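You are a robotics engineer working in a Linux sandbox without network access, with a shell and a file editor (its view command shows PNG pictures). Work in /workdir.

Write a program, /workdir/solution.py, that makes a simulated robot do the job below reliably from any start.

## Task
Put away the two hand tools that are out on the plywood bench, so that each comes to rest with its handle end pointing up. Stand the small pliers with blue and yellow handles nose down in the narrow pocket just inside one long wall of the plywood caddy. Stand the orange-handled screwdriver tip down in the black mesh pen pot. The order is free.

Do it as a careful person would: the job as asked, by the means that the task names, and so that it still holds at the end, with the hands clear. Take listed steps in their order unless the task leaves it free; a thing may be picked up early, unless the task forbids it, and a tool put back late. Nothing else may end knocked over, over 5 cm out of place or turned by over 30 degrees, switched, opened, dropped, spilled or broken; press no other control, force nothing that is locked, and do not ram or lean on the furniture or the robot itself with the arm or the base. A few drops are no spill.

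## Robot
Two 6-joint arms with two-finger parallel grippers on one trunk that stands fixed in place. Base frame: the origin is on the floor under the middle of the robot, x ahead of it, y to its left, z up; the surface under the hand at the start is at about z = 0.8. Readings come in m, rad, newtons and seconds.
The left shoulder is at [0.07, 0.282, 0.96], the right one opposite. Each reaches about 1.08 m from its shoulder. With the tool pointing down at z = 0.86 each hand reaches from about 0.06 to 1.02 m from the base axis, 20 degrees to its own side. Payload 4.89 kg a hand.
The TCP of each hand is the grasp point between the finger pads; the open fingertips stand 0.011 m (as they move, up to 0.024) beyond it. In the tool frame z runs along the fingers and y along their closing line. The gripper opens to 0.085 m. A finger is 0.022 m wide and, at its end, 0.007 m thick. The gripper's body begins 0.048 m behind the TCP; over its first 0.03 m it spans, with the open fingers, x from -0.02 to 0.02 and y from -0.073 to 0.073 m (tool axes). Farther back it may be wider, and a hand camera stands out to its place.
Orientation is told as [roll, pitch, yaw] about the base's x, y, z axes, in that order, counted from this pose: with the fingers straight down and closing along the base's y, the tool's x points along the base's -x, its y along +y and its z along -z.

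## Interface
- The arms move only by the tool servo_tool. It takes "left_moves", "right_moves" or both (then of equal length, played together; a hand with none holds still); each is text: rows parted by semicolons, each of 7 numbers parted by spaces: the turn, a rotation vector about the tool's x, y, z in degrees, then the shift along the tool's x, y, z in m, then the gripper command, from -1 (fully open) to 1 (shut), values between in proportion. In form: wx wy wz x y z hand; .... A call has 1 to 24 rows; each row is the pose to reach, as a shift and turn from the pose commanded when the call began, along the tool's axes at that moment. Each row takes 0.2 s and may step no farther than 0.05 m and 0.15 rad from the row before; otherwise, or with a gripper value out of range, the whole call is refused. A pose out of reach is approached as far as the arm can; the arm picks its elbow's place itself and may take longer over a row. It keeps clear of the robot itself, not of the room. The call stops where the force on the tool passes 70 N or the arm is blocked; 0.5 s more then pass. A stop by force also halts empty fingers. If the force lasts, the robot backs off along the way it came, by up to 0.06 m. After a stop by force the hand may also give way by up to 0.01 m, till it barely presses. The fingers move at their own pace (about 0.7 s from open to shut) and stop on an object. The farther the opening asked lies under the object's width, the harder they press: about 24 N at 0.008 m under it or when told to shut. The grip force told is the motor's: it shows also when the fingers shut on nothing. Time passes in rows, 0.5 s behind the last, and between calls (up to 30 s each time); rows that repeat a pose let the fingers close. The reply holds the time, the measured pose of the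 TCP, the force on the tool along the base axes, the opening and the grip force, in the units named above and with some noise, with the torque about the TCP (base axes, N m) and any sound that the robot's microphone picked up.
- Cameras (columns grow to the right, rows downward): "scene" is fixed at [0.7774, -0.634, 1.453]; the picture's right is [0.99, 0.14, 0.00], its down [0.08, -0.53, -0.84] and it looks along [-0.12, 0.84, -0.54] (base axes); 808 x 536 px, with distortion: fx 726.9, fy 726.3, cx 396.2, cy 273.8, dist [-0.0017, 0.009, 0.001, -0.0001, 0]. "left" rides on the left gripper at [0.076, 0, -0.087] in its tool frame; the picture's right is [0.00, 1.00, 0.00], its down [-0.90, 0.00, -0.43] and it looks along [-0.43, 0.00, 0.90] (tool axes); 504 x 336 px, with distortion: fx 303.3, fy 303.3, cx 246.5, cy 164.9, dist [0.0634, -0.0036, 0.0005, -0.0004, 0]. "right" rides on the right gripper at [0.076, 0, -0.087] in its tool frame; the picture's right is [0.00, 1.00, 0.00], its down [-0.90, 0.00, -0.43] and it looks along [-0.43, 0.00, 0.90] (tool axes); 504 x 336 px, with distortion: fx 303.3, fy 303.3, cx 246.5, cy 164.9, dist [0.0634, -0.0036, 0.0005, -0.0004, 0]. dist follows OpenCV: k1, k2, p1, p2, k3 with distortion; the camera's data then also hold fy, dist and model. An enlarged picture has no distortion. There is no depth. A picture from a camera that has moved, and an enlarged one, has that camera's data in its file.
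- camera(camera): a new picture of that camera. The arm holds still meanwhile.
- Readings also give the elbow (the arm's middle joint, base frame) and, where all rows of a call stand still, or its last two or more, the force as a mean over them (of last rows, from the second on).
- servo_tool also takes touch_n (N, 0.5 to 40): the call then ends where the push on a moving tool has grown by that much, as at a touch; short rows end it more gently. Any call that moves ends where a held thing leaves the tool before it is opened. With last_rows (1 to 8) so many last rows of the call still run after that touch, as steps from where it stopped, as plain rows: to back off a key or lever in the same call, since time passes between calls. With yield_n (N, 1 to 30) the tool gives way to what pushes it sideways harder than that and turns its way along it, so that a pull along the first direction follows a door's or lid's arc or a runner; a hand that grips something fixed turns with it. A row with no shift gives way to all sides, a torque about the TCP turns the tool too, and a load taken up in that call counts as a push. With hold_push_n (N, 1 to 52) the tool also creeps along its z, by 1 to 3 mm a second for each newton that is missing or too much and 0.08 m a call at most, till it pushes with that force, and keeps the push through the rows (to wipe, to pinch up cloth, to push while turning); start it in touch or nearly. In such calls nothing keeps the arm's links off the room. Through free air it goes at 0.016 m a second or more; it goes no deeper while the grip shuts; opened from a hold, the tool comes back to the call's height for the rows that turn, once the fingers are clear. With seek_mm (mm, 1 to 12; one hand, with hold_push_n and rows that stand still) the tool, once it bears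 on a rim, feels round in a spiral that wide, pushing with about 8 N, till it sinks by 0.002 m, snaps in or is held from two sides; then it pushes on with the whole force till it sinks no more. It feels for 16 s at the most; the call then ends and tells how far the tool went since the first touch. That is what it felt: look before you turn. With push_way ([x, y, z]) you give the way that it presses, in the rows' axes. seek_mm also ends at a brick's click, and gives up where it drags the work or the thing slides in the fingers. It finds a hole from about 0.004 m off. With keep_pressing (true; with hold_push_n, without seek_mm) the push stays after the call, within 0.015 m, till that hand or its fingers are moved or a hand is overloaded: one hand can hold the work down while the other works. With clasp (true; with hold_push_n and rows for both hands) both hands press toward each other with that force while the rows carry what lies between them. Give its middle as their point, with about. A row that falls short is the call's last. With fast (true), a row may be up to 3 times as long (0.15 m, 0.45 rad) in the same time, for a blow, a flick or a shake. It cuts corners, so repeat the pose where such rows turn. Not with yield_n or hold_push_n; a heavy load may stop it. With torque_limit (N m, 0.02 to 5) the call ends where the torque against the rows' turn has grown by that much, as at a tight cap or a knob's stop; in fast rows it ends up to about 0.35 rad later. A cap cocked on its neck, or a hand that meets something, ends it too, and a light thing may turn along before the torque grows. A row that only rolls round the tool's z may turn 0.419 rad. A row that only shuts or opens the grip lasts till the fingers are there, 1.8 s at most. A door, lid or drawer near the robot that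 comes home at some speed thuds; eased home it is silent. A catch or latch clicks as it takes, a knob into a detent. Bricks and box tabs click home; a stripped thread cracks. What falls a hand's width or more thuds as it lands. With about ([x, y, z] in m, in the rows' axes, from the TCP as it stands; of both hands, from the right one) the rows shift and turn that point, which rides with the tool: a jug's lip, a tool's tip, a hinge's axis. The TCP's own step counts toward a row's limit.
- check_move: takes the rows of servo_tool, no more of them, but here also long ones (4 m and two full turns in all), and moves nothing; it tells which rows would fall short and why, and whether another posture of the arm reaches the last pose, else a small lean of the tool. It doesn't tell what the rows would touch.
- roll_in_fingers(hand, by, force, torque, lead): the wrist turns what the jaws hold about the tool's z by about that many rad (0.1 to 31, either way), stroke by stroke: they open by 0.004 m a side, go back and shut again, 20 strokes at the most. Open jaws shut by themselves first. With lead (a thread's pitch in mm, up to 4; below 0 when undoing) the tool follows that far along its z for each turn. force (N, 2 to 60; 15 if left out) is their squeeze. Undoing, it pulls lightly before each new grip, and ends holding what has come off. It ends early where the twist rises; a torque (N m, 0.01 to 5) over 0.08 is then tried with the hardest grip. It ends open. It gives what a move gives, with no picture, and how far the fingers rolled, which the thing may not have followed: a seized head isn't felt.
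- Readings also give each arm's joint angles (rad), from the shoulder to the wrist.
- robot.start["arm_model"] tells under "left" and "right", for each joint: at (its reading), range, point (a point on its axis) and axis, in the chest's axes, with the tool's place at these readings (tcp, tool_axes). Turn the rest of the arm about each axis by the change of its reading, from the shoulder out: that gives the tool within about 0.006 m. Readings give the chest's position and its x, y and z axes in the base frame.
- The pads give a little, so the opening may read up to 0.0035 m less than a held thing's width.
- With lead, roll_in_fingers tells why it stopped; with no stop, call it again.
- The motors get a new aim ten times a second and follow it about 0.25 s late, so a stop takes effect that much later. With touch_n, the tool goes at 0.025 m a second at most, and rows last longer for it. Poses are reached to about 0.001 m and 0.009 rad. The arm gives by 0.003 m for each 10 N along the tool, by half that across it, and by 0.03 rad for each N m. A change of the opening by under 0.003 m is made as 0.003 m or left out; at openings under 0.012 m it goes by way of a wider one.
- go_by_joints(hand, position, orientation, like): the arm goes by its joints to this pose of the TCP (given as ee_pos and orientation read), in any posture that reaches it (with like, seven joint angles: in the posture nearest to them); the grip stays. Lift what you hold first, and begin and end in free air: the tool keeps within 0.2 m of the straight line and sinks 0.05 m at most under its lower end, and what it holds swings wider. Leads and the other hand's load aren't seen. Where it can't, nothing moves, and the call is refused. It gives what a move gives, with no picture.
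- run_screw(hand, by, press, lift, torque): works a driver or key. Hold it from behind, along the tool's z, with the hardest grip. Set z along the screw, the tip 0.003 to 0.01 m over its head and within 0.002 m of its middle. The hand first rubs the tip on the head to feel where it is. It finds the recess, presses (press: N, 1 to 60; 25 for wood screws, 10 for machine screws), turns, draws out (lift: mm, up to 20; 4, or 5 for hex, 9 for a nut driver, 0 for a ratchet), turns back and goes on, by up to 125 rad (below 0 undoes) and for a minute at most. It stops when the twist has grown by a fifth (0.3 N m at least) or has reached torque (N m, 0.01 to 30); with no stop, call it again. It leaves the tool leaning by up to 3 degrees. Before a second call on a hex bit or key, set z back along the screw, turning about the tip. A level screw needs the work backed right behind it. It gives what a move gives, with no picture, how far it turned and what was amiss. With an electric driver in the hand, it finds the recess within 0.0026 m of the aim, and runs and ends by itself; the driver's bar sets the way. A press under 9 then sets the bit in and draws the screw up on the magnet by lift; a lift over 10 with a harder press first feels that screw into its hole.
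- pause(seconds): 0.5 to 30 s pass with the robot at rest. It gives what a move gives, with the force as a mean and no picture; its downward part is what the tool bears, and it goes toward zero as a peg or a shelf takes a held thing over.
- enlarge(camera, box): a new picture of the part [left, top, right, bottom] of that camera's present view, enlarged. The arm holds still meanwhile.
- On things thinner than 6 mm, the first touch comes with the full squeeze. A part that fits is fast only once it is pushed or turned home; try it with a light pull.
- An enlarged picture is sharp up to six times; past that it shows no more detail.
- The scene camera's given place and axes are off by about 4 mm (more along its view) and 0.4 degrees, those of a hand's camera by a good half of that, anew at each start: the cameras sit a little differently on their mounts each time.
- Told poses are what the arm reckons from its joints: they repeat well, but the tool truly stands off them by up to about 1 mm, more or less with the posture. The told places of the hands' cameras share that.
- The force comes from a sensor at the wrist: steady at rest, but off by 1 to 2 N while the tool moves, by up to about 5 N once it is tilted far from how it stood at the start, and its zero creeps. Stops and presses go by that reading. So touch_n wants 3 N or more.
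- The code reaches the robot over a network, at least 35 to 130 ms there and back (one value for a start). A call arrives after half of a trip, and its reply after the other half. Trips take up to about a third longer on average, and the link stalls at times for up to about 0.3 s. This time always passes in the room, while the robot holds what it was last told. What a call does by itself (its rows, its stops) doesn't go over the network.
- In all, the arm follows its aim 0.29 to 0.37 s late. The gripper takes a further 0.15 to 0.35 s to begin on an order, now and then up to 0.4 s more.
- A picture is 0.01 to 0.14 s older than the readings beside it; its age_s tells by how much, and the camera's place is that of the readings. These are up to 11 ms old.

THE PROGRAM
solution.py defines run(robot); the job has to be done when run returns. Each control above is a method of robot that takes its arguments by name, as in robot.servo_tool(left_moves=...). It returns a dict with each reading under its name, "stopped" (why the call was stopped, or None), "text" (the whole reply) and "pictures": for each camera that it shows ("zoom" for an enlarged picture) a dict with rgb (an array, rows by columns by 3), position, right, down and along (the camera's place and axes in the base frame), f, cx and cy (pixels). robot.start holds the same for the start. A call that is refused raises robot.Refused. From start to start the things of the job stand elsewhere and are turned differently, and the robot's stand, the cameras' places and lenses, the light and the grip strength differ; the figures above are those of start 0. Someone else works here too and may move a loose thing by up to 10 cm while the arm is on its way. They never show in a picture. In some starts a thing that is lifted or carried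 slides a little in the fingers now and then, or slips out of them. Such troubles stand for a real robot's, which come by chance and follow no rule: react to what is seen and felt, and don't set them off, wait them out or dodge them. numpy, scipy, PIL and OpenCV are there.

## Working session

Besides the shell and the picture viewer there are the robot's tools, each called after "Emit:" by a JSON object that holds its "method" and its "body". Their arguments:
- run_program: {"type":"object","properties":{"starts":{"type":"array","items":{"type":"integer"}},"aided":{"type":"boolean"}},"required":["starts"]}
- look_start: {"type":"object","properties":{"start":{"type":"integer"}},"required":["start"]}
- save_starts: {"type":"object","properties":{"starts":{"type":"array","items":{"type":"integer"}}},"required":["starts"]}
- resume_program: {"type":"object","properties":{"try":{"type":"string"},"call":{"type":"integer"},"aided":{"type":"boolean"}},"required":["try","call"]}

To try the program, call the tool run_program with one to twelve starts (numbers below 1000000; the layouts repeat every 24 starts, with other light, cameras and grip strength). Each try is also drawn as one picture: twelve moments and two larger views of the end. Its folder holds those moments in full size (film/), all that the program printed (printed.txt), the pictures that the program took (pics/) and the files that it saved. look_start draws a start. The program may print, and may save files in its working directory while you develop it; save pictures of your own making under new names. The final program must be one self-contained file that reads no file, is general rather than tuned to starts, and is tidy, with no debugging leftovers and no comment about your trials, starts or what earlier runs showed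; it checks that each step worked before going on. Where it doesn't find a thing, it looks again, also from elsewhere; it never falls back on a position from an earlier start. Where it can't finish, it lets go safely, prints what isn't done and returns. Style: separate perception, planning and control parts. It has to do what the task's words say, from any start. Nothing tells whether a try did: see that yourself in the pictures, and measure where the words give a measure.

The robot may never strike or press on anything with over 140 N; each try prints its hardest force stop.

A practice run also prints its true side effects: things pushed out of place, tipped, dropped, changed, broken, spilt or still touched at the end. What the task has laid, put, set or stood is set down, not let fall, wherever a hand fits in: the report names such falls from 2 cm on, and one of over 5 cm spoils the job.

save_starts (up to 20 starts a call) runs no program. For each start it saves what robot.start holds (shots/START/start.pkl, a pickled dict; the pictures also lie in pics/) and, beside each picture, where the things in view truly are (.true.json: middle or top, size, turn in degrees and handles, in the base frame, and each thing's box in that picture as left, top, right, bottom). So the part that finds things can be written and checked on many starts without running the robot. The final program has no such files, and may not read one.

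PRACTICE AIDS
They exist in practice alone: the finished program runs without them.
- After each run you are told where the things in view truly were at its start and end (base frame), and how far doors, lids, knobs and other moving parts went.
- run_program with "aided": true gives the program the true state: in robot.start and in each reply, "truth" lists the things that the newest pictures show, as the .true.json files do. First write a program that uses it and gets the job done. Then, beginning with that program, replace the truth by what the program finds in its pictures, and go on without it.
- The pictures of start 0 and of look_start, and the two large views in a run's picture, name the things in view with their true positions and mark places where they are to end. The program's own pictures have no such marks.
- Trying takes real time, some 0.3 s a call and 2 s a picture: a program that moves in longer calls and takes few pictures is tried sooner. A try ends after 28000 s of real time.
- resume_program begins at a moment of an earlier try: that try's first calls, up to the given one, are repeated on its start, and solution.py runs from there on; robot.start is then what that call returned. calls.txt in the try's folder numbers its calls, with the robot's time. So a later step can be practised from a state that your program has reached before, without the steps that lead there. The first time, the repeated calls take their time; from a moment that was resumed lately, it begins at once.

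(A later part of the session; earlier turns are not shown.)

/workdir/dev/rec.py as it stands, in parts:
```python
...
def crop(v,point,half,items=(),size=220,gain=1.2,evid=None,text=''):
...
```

```bash
cd /workdir && cat src/d_control.py
```

```text
# ======================================================================================
# Control
# ======================================================================================

class Setback(Exception):
    """A step did not work out; the job goes on from a fresh look at the bench."""


class Body:
    """The robot's readings, moves and pictures."""

    ROWS, SETTLING_ROWS = 22, 2

    def __init__(self, robot):
        self.robot, self.readings = robot, robot.start
        self.arms = {hand: Arm(robot.start, hand) for hand in HANDS}
        self.asked_opening = dict.fromkeys(HANDS, FULL_OPENING)
        self.bench_colours = {}

    def pose(self, hand):
        return read_pose(self.readings, hand)

    def opening(self, hand):
        return self.readings[hand + "_opening"]

    def is_holding(self, hand):
        return self.asked_opening[hand] == 0 and self.opening(hand) > 0.0015

    def spheres(self, hand):
        arm = self.arms[hand]
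        centres, radii, _ = arm.spheres(arm.posture(self.readings), hand_spheres(self.opening(hand)))
        return np.c_[centres[0], radii]

    def view(self, camera):
        view = View(self.robot.camera(camera=camera)["pictures"][camera], self.bench_colours.get(camera))
        self.bench_colours[camera] = view.bench_colour
        return view.behind(np.vstack([self.spheres(hand) for hand in HANDS]))

    def views(self, first):
        """Those of all cameras, beginning with that of one hand."""
        return [self.view(camera) for camera in (first, *(hand for hand in HANDS if hand != first), "scene")]

    def send(self, hand, poses, **options):
        """One call that takes the hand through the poses. Returns why it was stopped, if it was."""
        steps = inverse(self.pose(hand)) @ poses
        rows = np.c_[rotation_vector(steps) / DEG, steps[:, :3, 3],
                     np.full(len(steps), 1 - 2 * self.asked_opening[hand] / FULL_OPENING)]
        text = ";".join(" ".join(f"{value:.5f}" for value in row) for row in rows)
        try:
            self.readings = self.robot.servo_tool(**{hand + "_moves": text}, **options)
        except self.robot.Refused as refusal:
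            raise Setback(f"the {hand} hand's move was refused: {refusal}") from refusal
        if "blocked" in (self.readings["stopped"] or ""):
            raise Setback(f"the {hand} arm ran into something")
        return self.readings["stopped"]

    def follow(self, hand, path, step=0.03, **options):
        """Take the hand along a path, by at most step a row. Returns why it was stopped, if it was."""
        path = np.concatenate([self.pose(hand)[None], path])
        distance, angle = gap_between(path[:-1], path[1:])
        progress = np.r_[0, np.cumsum(np.maximum(distance / step, angle / min(0.12, 12 * step)) + 1e-6)]
        poses = []
        for goal in np.linspace(0, progress[-1], int(np.ceil(progress[-1])) + 1)[1:]:
            i = min(np.searchsorted(progress, goal, "right"), len(path) - 1)
            poses.append(between(path[i - 1], path[i], (goal - progress[i - 1]) / (progress[i] - progress[i - 1])))
        for first in range(0, len(poses), self.ROWS):
            rows = poses[first:first + self.ROWS]
            stopped = self.send(hand, np.array(rows + rows[-1:] * self.SETTLING_ROWS), **options)
            if stopped:
                return stopped
            distance, angle = gap_between(self.pose(hand), rows[-1])
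            if distance > 0.008 or angle > 0.05:
                return "it fell short of its goal"
        return None

    def move(self, hand, path, step=0.03, **options):
        """Like follow, for a move that has to get through."""
        stopped = self.follow(hand, path, step, **options)
        if stopped:
            raise Setback(f"the {hand} hand's move ended early: {stopped}")

    def wait(self, seconds):
        self.readings = self.robot.pause(seconds=seconds)

    def set_opening(self, hand, opening):
        self.asked_opening[hand] = opening
        self.send(hand, self.pose(hand)[None])


class Job:
    """Puts the tools away, looking before and after each step."""

    ROUNDS, ATTEMPTS, DOUBTFUL_COST = 30, 12, 10

    def __init__(self, robot):
        self.body = Body(robot)
        self.poses = {}         # where each thing was last known to be
        self.seen = set()       # the things that the last survey showed
        self.set_in = set()     # the tools that were last let go on the floor of their home
        self.grips = {}         # of the hands that hold a tool
        self.bench, self.wall = None, shift(2 * X)
        self.tried = {tool: [] for tool in TOOLS}

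    def space(self, hand, without=None):
        obstacles = [moved_spheres(pose, thing.spheres) for thing, pose in self.poses.items() if thing is not without]
        obstacles += [swollen(self.body.spheres(other), 0.02) for other in HANDS if other != hand]
        return Space(self.body.arms[hand], obstacles + ([self.bench.clutter] if self.bench else []), self.wall)

    def is_home(self, tool):
        return {tool, tool.home} <= self.seen and stands_in_home(tool, self.poses[tool], self.poses[tool.home])

    # Looking round

    def take_up(self, hand, viewpoint):
        """Bring an empty hand to a viewpoint and open it; by feel, where the way is not known to be clear."""
        body = self.body
        start, goal = body.pose(hand), viewing_pose(body.arms[hand], viewpoint)
        if max(gap_between(start, goal)) > 0.02:
            path, is_clear = plan_route(self.space(hand), start, goal, hand_spheres(body.opening(hand)))
            body.move(hand, path, **({} if is_clear else {"touch_n": 6}))
        if body.asked_opening[hand] < FULL_OPENING:
            body.set_opening(hand, FULL_OPENING)

    def look_from(self, viewpoint):
        for hand in HANDS:
            self.take_up(hand, viewpoint)
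        return [self.body.view(hand) for hand in HANDS]

    def survey(self, thorough):
        """Find the tools, their homes and the clutter: from all viewpoints, or from as few as leave no doubt."""
        views = self.look_from(VIEWPOINTS[0])
        scene = self.body.view("scene")
        for viewpoint in VIEWPOINTS[1:]:
            views += self.look_from(viewpoint)
            fits = find_all(views + [scene])
            found = {thing: fit.pose for thing, fit in fits.items()}
            self.poses.update(found)
            if are_convincing(fits) and not thorough:
                break
        self.seen, self.bench = set(found), BenchMap(views, found)
        if CADDY in found:
            self.wall = found[CADDY] @ shift(CADDY_X[1] * X)
        for hand in HANDS:
            self.take_up(hand, VIEWPOINTS[0])

    # Taking a tool

    def choose_pick(self, tool, grips, targets):
        spaces = {hand: self.space(hand, tool) for hand in HANDS}
        starts = {hand: self.body.pose(hand) for hand in HANDS}
        return plan_pick(spaces, starts, self.poses[tool], grips, targets, self.tried[tool])

    def look_before_gripping(self, hand, tool, tolerance):
        """Update where the tool and the things round it are. Returns the tool's pose, preferring this hand's camera."""
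        own, *others = self.body.views(first=hand)
        for thing, pose in self.poses.items():
            if thing is not tool and (fit := find_moved(thing, pose, [own, *others])):
                self.poses[thing] = fit.pose
        fit = find_again(tool, self.poses[tool], [own]) or find_again(tool, self.poses[tool], [own, *others])
        if fit is None or displacement(tool.spheres, self.poses[tool], fit.pose) > tolerance:
            raise Setback(f"the {tool.name} is not where it was seen before")
        self.poses[tool] = fit.pose
        return fit.pose

    def reach_for(self, pick):
        """Go before the tool, line up with it and bring the fingers to it."""
        hand, grip, tool, body = pick.hand, pick.grip, pick.grip.tool, self.body
        self.poses[tool] = pick.pose
        self.tried[tool].append(pick)
        body.set_opening(hand, grip.opening)
        body.move(hand, pick.route)
        pose = self.look_before_gripping(hand, tool, 0.025)
        if pick_clearance(self.space(hand, tool), pose, grip) < -0.004:
            raise Setback(f"too little room round the {tool.name}")
        before, _, on, _ = pick_poses(pose, grip)
        body.move(hand, [before], 0.01)
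        stopped = body.follow(hand, [on], 0.004, touch_n=5)
        if gap_between(body.pose(hand), on)[0] > (0.006 if is_upright(pose) else tool.depth):
            raise Setback(f"the hand did not get to the {tool.name}: {stopped}")

    def take(self, pick):
        """Put the fingers round the tool, grip it and lift it."""
        hand, grip, tool, body = pick.hand, pick.grip, pick.grip.tool, self.body
        self.reach_for(pick)
        self.grips[hand] = replace(grip, held=inverse(body.pose(hand)) @ self.look_before_gripping(hand, tool, 0.015))
        body.set_opening(hand, 0)
        if not body.is_holding(hand) or abs(body.opening(hand) - grip.width) > 0.005:
            body.set_opening(hand, grip.opening)
            raise Setback(f"the fingers did not close on the {tool.name} as planned")
        del self.poses[tool]
        self.seen.discard(tool)
        self.set_in.discard(tool)
        self.lift(hand)

    def drag(self, pick, step):
        """Put the shut fingers behind the tool and draw it along the bench."""
        hand, grip, body = pick.hand, pick.grip, self.body
        self.reach_for(pick)
        body.move(hand, [shift(step + 0.001 * Z) @ body.pose(hand)], 0.005, touch_n=8)
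        self.poses[grip.tool] = body.pose(hand) @ grip.held
        body.move(hand, pick_poses(self.poses[grip.tool], grip)[:1], 0.01)

    def lift(self, hand):
        """Upward, and along the load if it stands, until it hangs free."""
        grip = self.grips[hand]
        pose = self.body.pose(hand) @ grip.held
        way = unit(Z + is_upright(pose) * pose[:3, 2])
        poses = shift(np.arange(0.03, 0.16, 0.01)[:, None] * way) @ self.body.pose(hand)
        free = self.space(hand).clearance(poses, grip.spheres())
        in_pot = POT in self.poses and np.linalg.norm(pose[:2, 3] - self.poses[POT][:2, 3]) < POT_RADIUS
        is_out = (poses @ grip.held)[:, 2, 3] > BENCH_Z + in_pot * (POT_HEIGHT + 0.01)
        self.body.move(hand, poses[[np.argmax((free > 0.001) & is_out)]], 0.01)

    # Putting it in

    def look_at_load(self, hand, views):
        """Update how the load sits in the fingers. Returns its pose."""
        grip, hand_pose = self.grips[hand], self.body.pose(hand)
        fit = find_in_hand(grip.tool, hand_pose, grip.held, views) if self.body.is_holding(hand) else None
        if fit is None:
            raise Setback(f"the {grip.tool.name} is no longer held as it was gripped")
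        grip.held = inverse(hand_pose) @ fit.pose
        return fit.pose

    def look_before_lowering(self, hand):
        """Update where the load and its home are. Returns the load's pose.

        The pocket leaves the pliers only 2 mm a side, so one camera measures both and its own error cancels.
        """
        tool = self.grips[hand].tool
        views = [self.body.view(hand)] if tool is PLIERS else self.body.views(first=hand)
        pose = self.look_at_load(hand, views)
        views = [view.behind(moved_spheres(pose, tool.spheres)) for view in views]
        fit = find_pocket(self.poses[CADDY], views[0]) if tool is PLIERS else find_moved(POT, self.poses[POT], views)
        if fit is None:
            raise Setback(f"the {tool.home.name} is not in sight")
        self.poses[tool.home] = fit.pose
        return pose

    def carry(self, hand, targets):
        """Bring the load above the best of the targets. Returns that one's number."""
        number, path = plan_carry(self.space(hand), self.body.pose(hand), self.grips[hand], targets)
        if path is None:
            raise Setback(f"no clear way to carry the {self.grips[hand].tool.name}")
        self.body.move(hand, path)
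        return number

    def insert(self, hand):
        """Line the load up above its home and lower it in stages until it stands on the floor there."""
        body, grip, tool = self.body, self.grips[hand], self.grips[hand].tool
        self.look_at_load(hand, [body.view(hand)])
        stage, number = 0, self.carry(hand, seats(tool, self.poses[tool.home]))
        for _ in range(14):
            pose = self.look_before_lowering(hand)
            targets = seats(tool, self.poses[tool.home])
            seat, heights = targets.poses[number], targets.heights
            goal, height = grip.hand_at(seat), pose[2, 3] - seat[2, 3]
            error = displacement(tool.spheres, pose, shift(height * Z) @ seat)
            free = self.space(hand).path_clearance(np.array([body.pose(hand), goal]), hand_spheres(grip.width))
            if error > 0.03 or free < -0.002:
                if stage:
                    self.lift(hand)
                stage, number = 0, self.carry(hand, targets)
                continue
            stage += error < tool.play * (2 - stage)
            path = shift(np.outer([height, heights[stage]], Z)) @ goal
            touched = body.follow(hand, path, 0.0015 if stage == 2 else 0.005, touch_n=3.5)
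            if not body.is_holding(hand):
                raise Setback(f"the {tool.name} left the fingers")
            left_to_go = body.pose(hand)[2, 3] - goal[2, 3]
            if left_to_go < -heights[2]:
                return
            if touched:
                stage = int(left_to_go < heights[1])
                body.move(hand, [shift(0.008 * Z) @ body.pose(hand)], 0.005)
        raise Setback(f"the {tool.name} would not go into the {tool.home.name}")

    def release(self, hand):
        """Let the load settle, open a little and draw back."""
        self.body.wait(1.0)
        grip, pose = self.grips.pop(hand), self.body.pose(hand)
        back = plan_stretch(self.space(hand), pose, [way_back(grip.tool, pose)], -0.012)
        self.poses[grip.tool] = pose @ grip.held
        self.body.set_opening(hand, max(self.body.opening(hand), grip.width) + grip.tool.release)
        self.body.move(hand, [back], 0.01)

    def carry_aside(self, hand):
        self.carry(hand, spare_places(self.grips[hand].tool, self.bench))

    def lower(self, hand):
        """Straight down until the load or the fingers touch."""
        pose = self.body.pose(hand)
        lowest = plan_stretch(self.space(hand), pose, [(BENCH_Z - pose[2, 3]) * Z], -0.012)
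        self.body.follow(hand, [lowest], 0.003, touch_n=3.5)

    # The whole job

    def put_away(self, tool):
        """Take the tool and stand it in its home. Returns whether there was a grip for that."""
        pick = self.choose_pick(tool, handle_grips(tool, self.poses[tool]), seats(tool, self.poses[tool.home]))
        if pick:
            self.take(pick)
            self.insert(pick.hand)
            self.set_in.add(tool)
            self.release(pick.hand)
        return bool(pick)

    def draw_out(self, tool):
        """Slide the tool to where it is easier to take. Returns whether there was a way to do that."""
        for step, target in ways_out(tool, self.poses[tool], self.bench):
            pick = self.choose_pick(tool, hook_grips(tool, self.poses[tool], unit(step)), target)
            if pick:
                self.drag(pick, step)
                return True
        return False

    def make_ready(self, tool):
        """Lay the tool down where it is easier to take; without a good grip for that, draw it out.
        Returns whether either could be tried."""
        grips = [*handle_grips(tool, self.poses[tool]), *narrow_grips(tool, self.poses[tool])]
        pick = self.choose_pick(tool, grips, spare_places(tool, self.bench))
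        if (not pick or pick.cost > self.DOUBTFUL_COST) and self.draw_out(tool):
            return True
        if pick:
            self.take(pick)
            self.carry_aside(pick.hand)
            self.lower(pick.hand)
            self.release(pick.hand)
        return bool(pick)

    def advance(self, tools):
        """Make one step with the first tool that can be taken. Returns whether there was one."""
        return any(self.put_away(tool) or not self.is_home(tool) and self.make_ready(tool)
                   for tool in tools if {tool, tool.home} <= self.seen)

    def recover(self, hand):
        """Set down what the hand holds, and draw it out from among the things."""
        for step in (self.lift, self.carry_aside, self.lower, self.release):
            self.body.wait(1.0)
            if hand not in self.grips or not self.body.is_holding(hand):
                break
            with contextlib.suppress(Setback):
                step(hand)
        self.grips.pop(hand, None)
        pose = self.body.pose(hand)
        if pose[2, 3] < BENCH_Z + 0.13:
            steps = 0.05 * unit([Z - pose[:3, 2], -pose[:3, 2], Z])
            with contextlib.suppress(Setback):
                self.body.move(hand, [plan_stretch(self.space(hand), pose, steps, 0.005)], 0.01)

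    def do(self):
        """Work until both tools have been set in and are seen there, or until nothing more can be done."""
        idle_rounds = 0
        for rounds_left in reversed(range(self.ROUNDS)):
            try:
                self.survey(thorough=idle_rounds > 0)
                done = {tool for tool in self.set_in if self.is_home(tool)}
                tools = [tool for tool in TOOLS if tool not in done and len(self.tried[tool]) < self.ATTEMPTS]
                if not tools or not rounds_left or idle_rounds == 2:
                    return
                idle_rounds += not self.advance(tools)
            except Setback as setback:
                print(setback)
                for hand in HANDS:
                    self.recover(hand)


def run(robot):
    job = Job(robot)
    job.do()
    for tool in TOOLS:
        print(f"{'Done' if job.is_home(tool) else 'NOT done'}: the {tool.name} in the {tool.home.name}.")
```

```bash
cd /workdir && python3 - <<'E'
import json, numpy as np
from PIL import Image, ImageDraw
d='runs/026_start125/'
names=['pics/073_scene.png','pics/081_scene.png','pics/085_scene.png','film/07_126s.png','pics/100_scene.png','pics/142_scene.png']
ims=[]
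for n in names:
    im=Image.open(d+n).convert('RGB'); print(n, im.size)
    w,h=im.size
    c=im.crop((int(w*.50),int(h*.42),int(w*.92),int(h*.88))).resize((500,364),Image.LANCZOS)
    ImageDraw.Draw(c).text((4,4),n,fill=(255,255,0))
    ims.append(c)
o=Image.new('RGB',(1500,728))
for i,c in enumerate(ims): o.paste(c,((i%3)*500,(i//3)*364))
o.save('/tmp/p125.png')
E
cat runs/026_start125/pics/085_scene.json | head -c 600; echo; sed -n 1,400p src/c_planning.py | grep -n "def seats" -A45
```

```text
pics/073_scene.png (808, 536)
pics/081_scene.png (808, 536)
pics/085_scene.png (808, 536)
film/07_126s.png (640, 400)
pics/100_scene.png (808, 536)
pics/142_scene.png (808, 536)
{"position": [0.6175, -0.6922, 1.6028], "right": [0.9897, -0.1428, 0.0], "down": [-0.0998, -0.6913, -0.7157], "along": [0.1022, 0.7083, -0.6984], "f": 726.9, "cx": 396.2, "cy": 273.8, "fy": 726.3, "dist": [-0.0017, 0.009, 0.001, -0.0001, 0], "model": "radial", "age_s": 0.112}
361:def seats(tool, home):
362-    """The tool as it stands in its home."""
363-    if tool is PLIERS:
364-        # They lean a little along the pocket, away from the coiled lead.
365-        yaws = np.array([0, -3, 3]) * DEG
366-        poses = home @ shift([0, -0.003, CADDY_FLOOR]) @ turn(Z, yaws) @ turn(X, -5 * DEG)
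367-        return Targets(poses, 30 * np.abs(yaws), (CADDY_HEIGHT + 0.01, 0.018, -0.007))
368-    # The top-heavy screwdriver stays steep only if it already bears on the rim when it is let go.
369-    lean, overlap = 12 * DEG, 0.007
370-    foot = POT_INNER_RADIUS - 0.003 + overlap - (POT_HEIGHT - POT_FLOOR) * np.tan(lean)
371-    poses = shift(home[:3, 3]) @ turn(Z, np.arange(-180, 180, 12) * DEG) @ shift([foot, 0, POT_FLOOR]) @ turn(Y, lean)
372-    return Targets(poses, np.zeros(len(poses)), (POT_HEIGHT + 0.015, 0.06, -0.015))
373-
374-
375-def spare_places(tool, bench):
376-    """The tool lying just above a bare part of the bench and pointing away from the robot, as is best for taking it."""
377-    places = lattice(np.arange(0.5, 0.85, 0.07), np.arange(-0.21, 0.22, 0.07), [BENCH_Z + 0.012])
378-    lying = turn(Z, np.pi + np.array([-60, -30, 30, 60]) * DEG) @ tool.lying @ shift(-tool.length / 2 * Z)
379-    poses = (shift(places)[:, None] @ lying).reshape(-1, 4, 4)
380-    room = bench.room(transform(poses, tool.spheres[::5, :3])).min(axis=1)
381-    roomiest = np.argsort(-room)[:30]
382-    return Targets(poses[roomiest], 30 * np.maximum(0.1 - room[roomiest], 0), (0.03, 0.03, -0.03))
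383-
384-
385-def ways_out(tool, pose, bench):
386-    """The steps that would slide a lying tool onto a bare part of the bench, each with its target, best first."""
387-    if is_upright(pose):
388-        return []
389-    steps = circle(0.08, 0, 12)
390-    poses = shift(steps) @ like_poses(tool, pose)[0]
391-    room = bench.room(transform(poses, tool.spheres[::5, :3])).min(axis=1)
392-    order = np.argsort(np.linalg.norm(middle_of(tool, poses)[:, :2] - EASIEST_REACH, axis=1) - room)
393-    return [(steps[i], Targets(poses[[i]], np.zeros(1), (0.01, 0, 0))) for i in order if room[i] > 0]
394-
395-
396-def way_back(tool, on):
397-    """The step of a hand that has let go of the tool at the poses on."""
398-    return 0.05 * unit((0.3 if tool is PLIERS else 0) * Z - on[..., :3, 2])
399-
400-
```

View /tmp/p125.png

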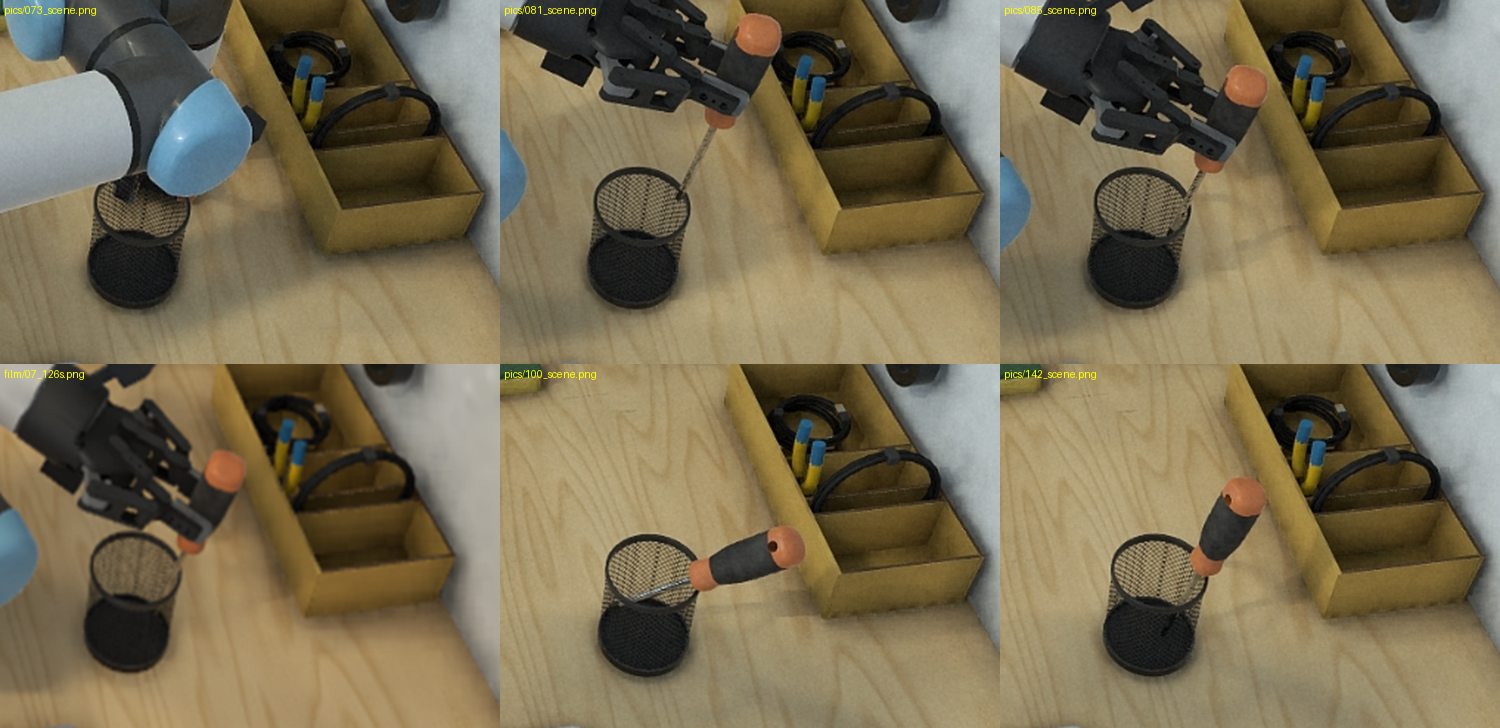

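```bash
cd /workdir && python3 - <<'E'
import json, numpy as np
from PIL import Image, ImageDraw
d='runs/026_start125/'
names=['pics/051_scene.png','pics/067_scene.png','pics/073_scene.png']
ims=[]
for n in names:
    im=Image.open(d+n).convert('RGB')
    w,h=im.size
    c=im.crop((int(w*.50),int(h*.42),int(w*.92),int(h*.88))).resize((500,364),Image.LANCZOS)
    ImageDraw.Draw(c).text((4,4),n,fill=(255,255,0))
    ims.append(c)
for n in ['pics/065_right.png','pics/071_right.png','pics/076_right.png']:
    c=Image.open(d+n).convert('RGB').resize((500,333)); ImageDraw.Draw(c).text((4,4),n,fill=(255,255,0)); ims.append(c)
    print(n, json.load(open(d+n.replace('.png','.json'))))
o=Image.new('RGB',(1500,700))
for i,c in enumerate(ims): o.paste(c,((i%3)*500,(i//3)*364))
o.save('/tmp/p125b.png')
E
sed -n 38,60p runs/026_start125/calls.txt
```

```text
pics/065_right.png {'position': [0.9285, -0.0813, 0.9615], 'right': [-0.5494, -0.8356, 0.0012], 'down': [-0.7205, 0.4744, 0.5059], 'along': [-0.4233, 0.277, -0.8626], 'f': 303.3, 'cx': 246.5, 'cy': 164.9, 'fy': 303.3, 'dist': [0.0634, -0.0036, 0.0005, -0.0004, 0], 'model': 'radial', 'age_s': 0.134}
pics/071_right.png {'position': [0.9258, -0.0866, 0.9056], 'right': [-0.5875, -0.8092, 0.0014], 'down': [-0.6975, 0.5073, 0.5061], 'along': [-0.4102, 0.2963, -0.8625], 'f': 303.3, 'cx': 246.5, 'cy': 164.9, 'fy': 303.3, 'dist': [0.0634, -0.0036, 0.0005, -0.0004, 0], 'model': 'radial', 'age_s': 0.132}
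pics/076_right.png {'position': [0.9256, -0.0861, 0.9359], 'right': [-0.5876, -0.8091, 0.0011], 'down': [-0.6978, 0.5075, 0.5054], 'along': [-0.4095, 0.2962, -0.8629], 'f': 303.3, 'cx': 246.5, 'cy': 164.9, 'fy': 303.3, 'dist': [0.0634, -0.0036, 0.0005, -0.0004, 0], 'model': 'radial', 'age_s': 0.119}
38 73.2 s servo_tool
39 73.2 s camera
40 73.3 s camera
41 73.3 s camera
42 76.5 s servo_tool
43 79.5 s servo_tool
44 79.6 s camera
45 79.7 s camera
46 88.7 s servo_tool
47 91.8 s servo_tool
48 94.4 s servo_tool
49 99.8 s servo_tool
50 101.5 s servo_tool
51 101.5 s camera
52 101.6 s camera
53 101.7 s camera
54 103.5 s servo_tool
55 107.3 s servo_tool
56 107.4 s camera
57 107.5 s camera
58 107.5 s camera
59 109.3 s servo_tool
60 111.2 s servo_tool
```

View /tmp/p125b.png

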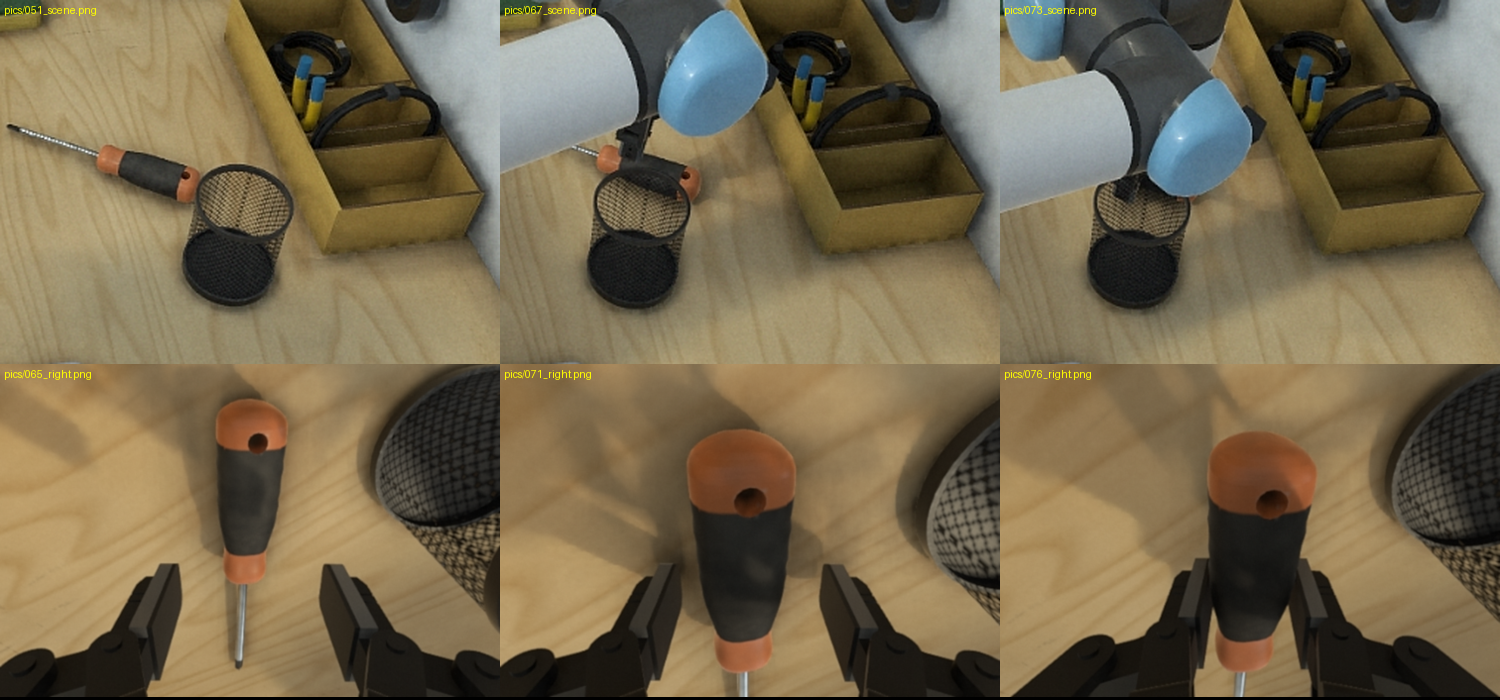

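View /workdir/runs/026_start130/film.png

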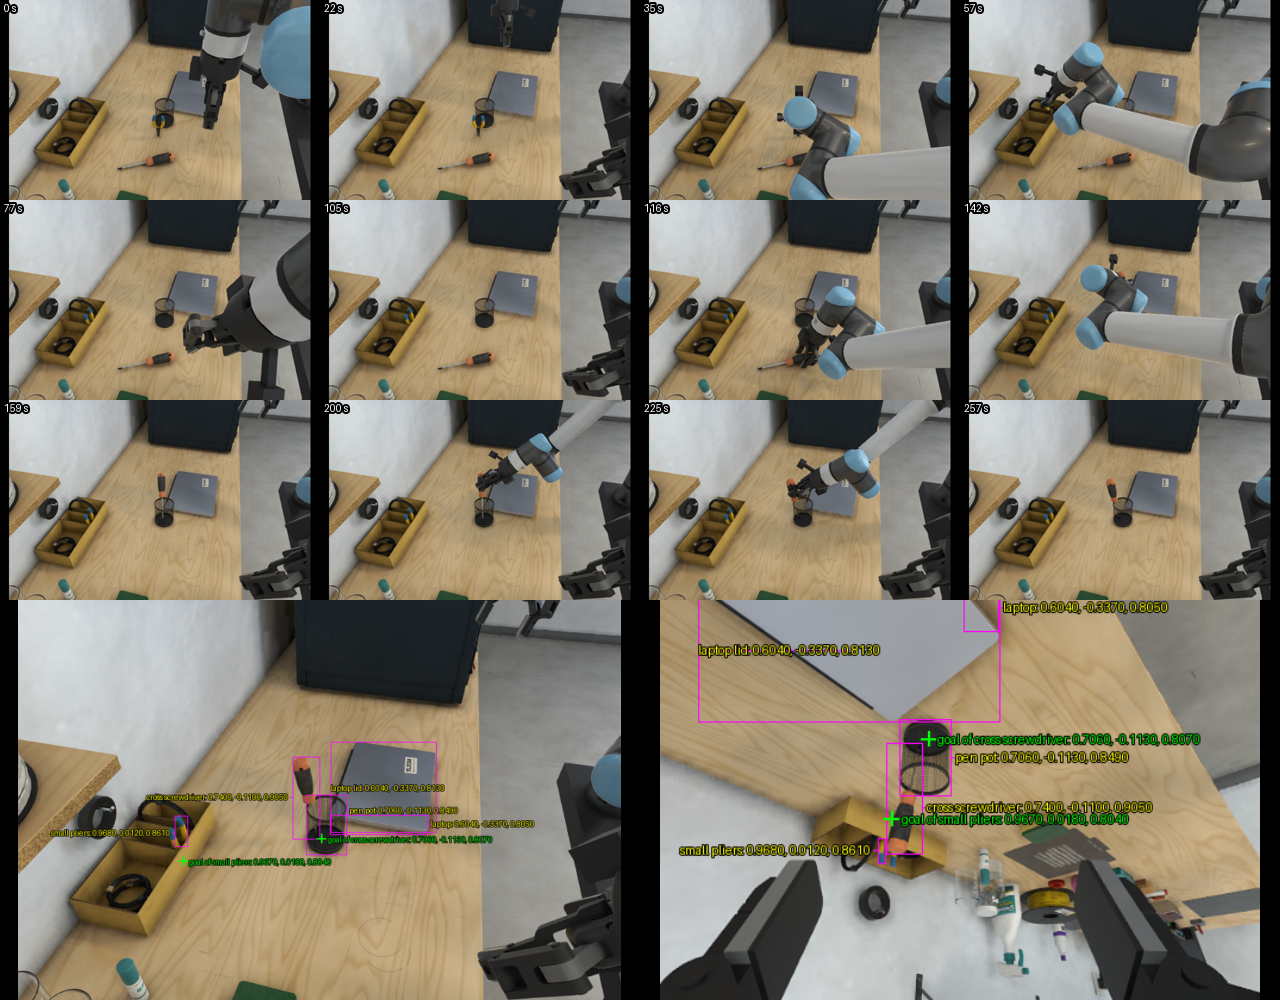

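View /workdir/runs/026_start120/film.png

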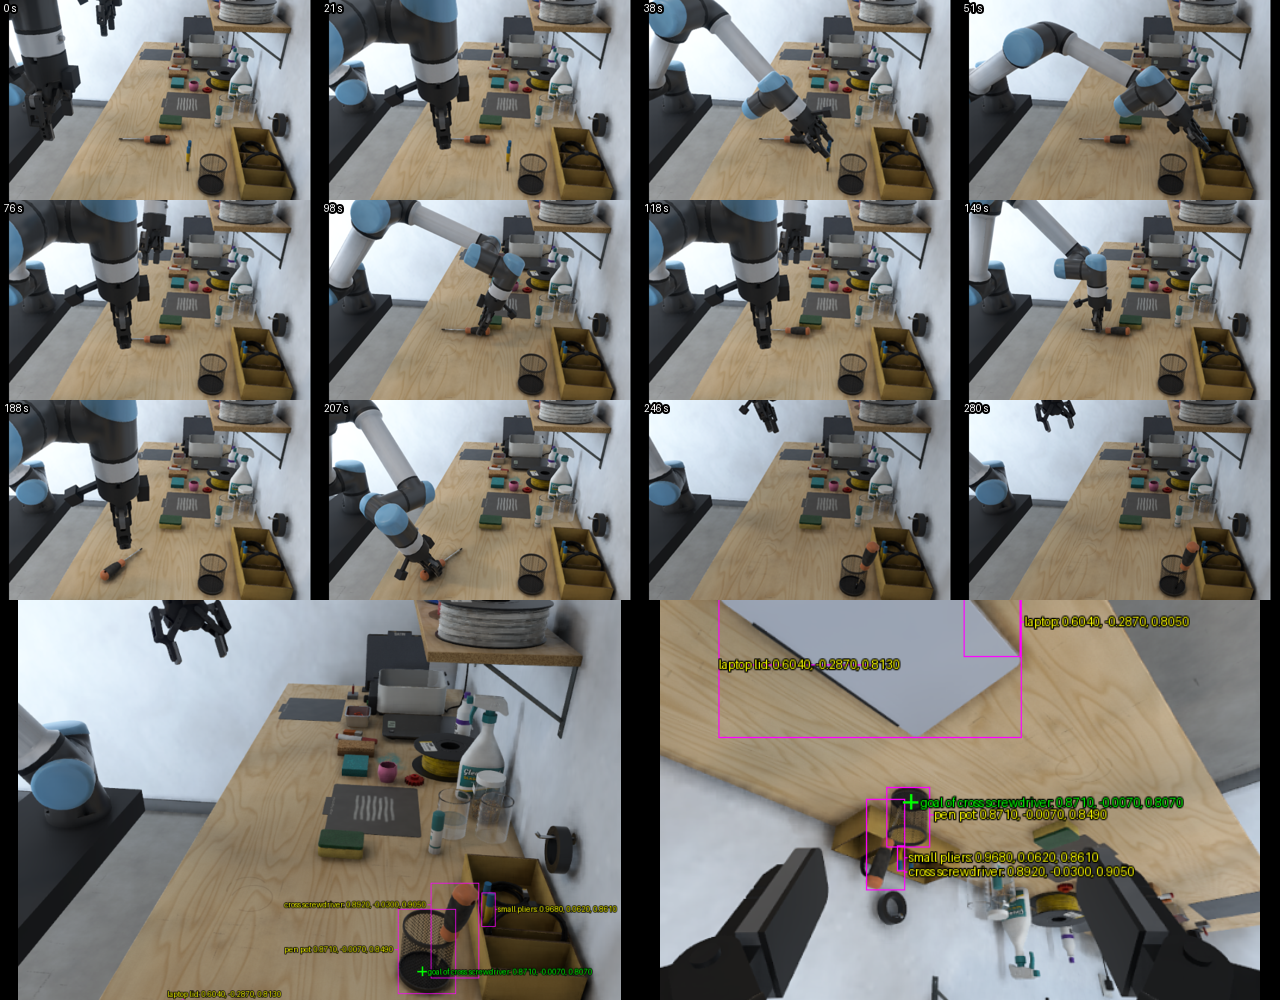

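```bash
cd /workdir && for d in runs/025_* runs/026_*; do echo "$d pauses=$(grep -c pause $d/calls.txt) setbacks=$(grep -vc '^Done' $d/printed.txt) $(cmp -s $d/solution.py solution.py && echo samefile)"; done; head -30 solution.py; grep -n "print(" solution.py
```

```text
runs/025_start107 pauses=4 setbacks=1 samefile
runs/025_start108 pauses=2 setbacks=0 samefile
runs/025_start109 pauses=8 setbacks=3 samefile
runs/025_start110 pauses=2 setbacks=0 samefile
runs/025_start111 pauses=2 setbacks=0 samefile
runs/025_start112 pauses=2 setbacks=0 samefile
runs/025_start113 pauses=2 setbacks=0 samefile
runs/025_start114 pauses=2 setbacks=0 samefile
runs/025_start115 pauses=2 setbacks=0 samefile
runs/025_start116 pauses=4 setbacks=1 samefile
runs/025_start117 pauses=4 setbacks=1 samefile
runs/025_start118 pauses=4 setbacks=1 samefile
runs/026_start119 pauses=2 setbacks=0 samefile
runs/026_start120 pauses=5 setbacks=1 samefile
runs/026_start121 pauses=2 setbacks=0 samefile
runs/026_start122 pauses=6 setbacks=2 samefile
runs/026_start123 pauses=4 setbacks=1 samefile
runs/026_start124 pauses=19 setbacks=8 samefile
runs/026_start125 pauses=3 setbacks=0 samefile
runs/026_start126 pauses=2 setbacks=0 samefile
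runs/026_start127 pauses=4 setbacks=1 samefile
runs/026_start128 pauses=6 setbacks=2 samefile
runs/026_start129 pauses=2 setbacks=0 samefile
runs/026_start130 pauses=3 setbacks=0 samefile
"""Put the pliers into the caddy's narrow pocket and the screwdriver into the pen pot.

The file has four parts: shared geometry and the things' shapes, perception, planning and control.
Poses are 4 x 4 matrices in the base frame; lengths are in m and angles in rad.
"""
import contextlib
import copy
import itertools
from dataclasses import dataclass, replace

import cv2
import numpy as np
from scipy import ndimage
from scipy.optimize import least_squares
from scipy.spatial import cKDTree
from scipy.spatial.transform import Rotation

# ======================================================================================
# Geometry and shapes
# ======================================================================================

X, Y, Z = np.eye(3)
DEG = np.pi / 180
BENCH_Z = 0.8
HANDS = ("left", "right")
TOOL_DOWN = np.diag([-1.0, 1.0, -1.0])


def unit(v):
    v = np.asarray(v, float)
1509:                print(setback)
1518:        print(f"{'Done' if job.is_home(tool) else 'NOT done'}: the {tool.name} in the {tool.home.name}.")
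```

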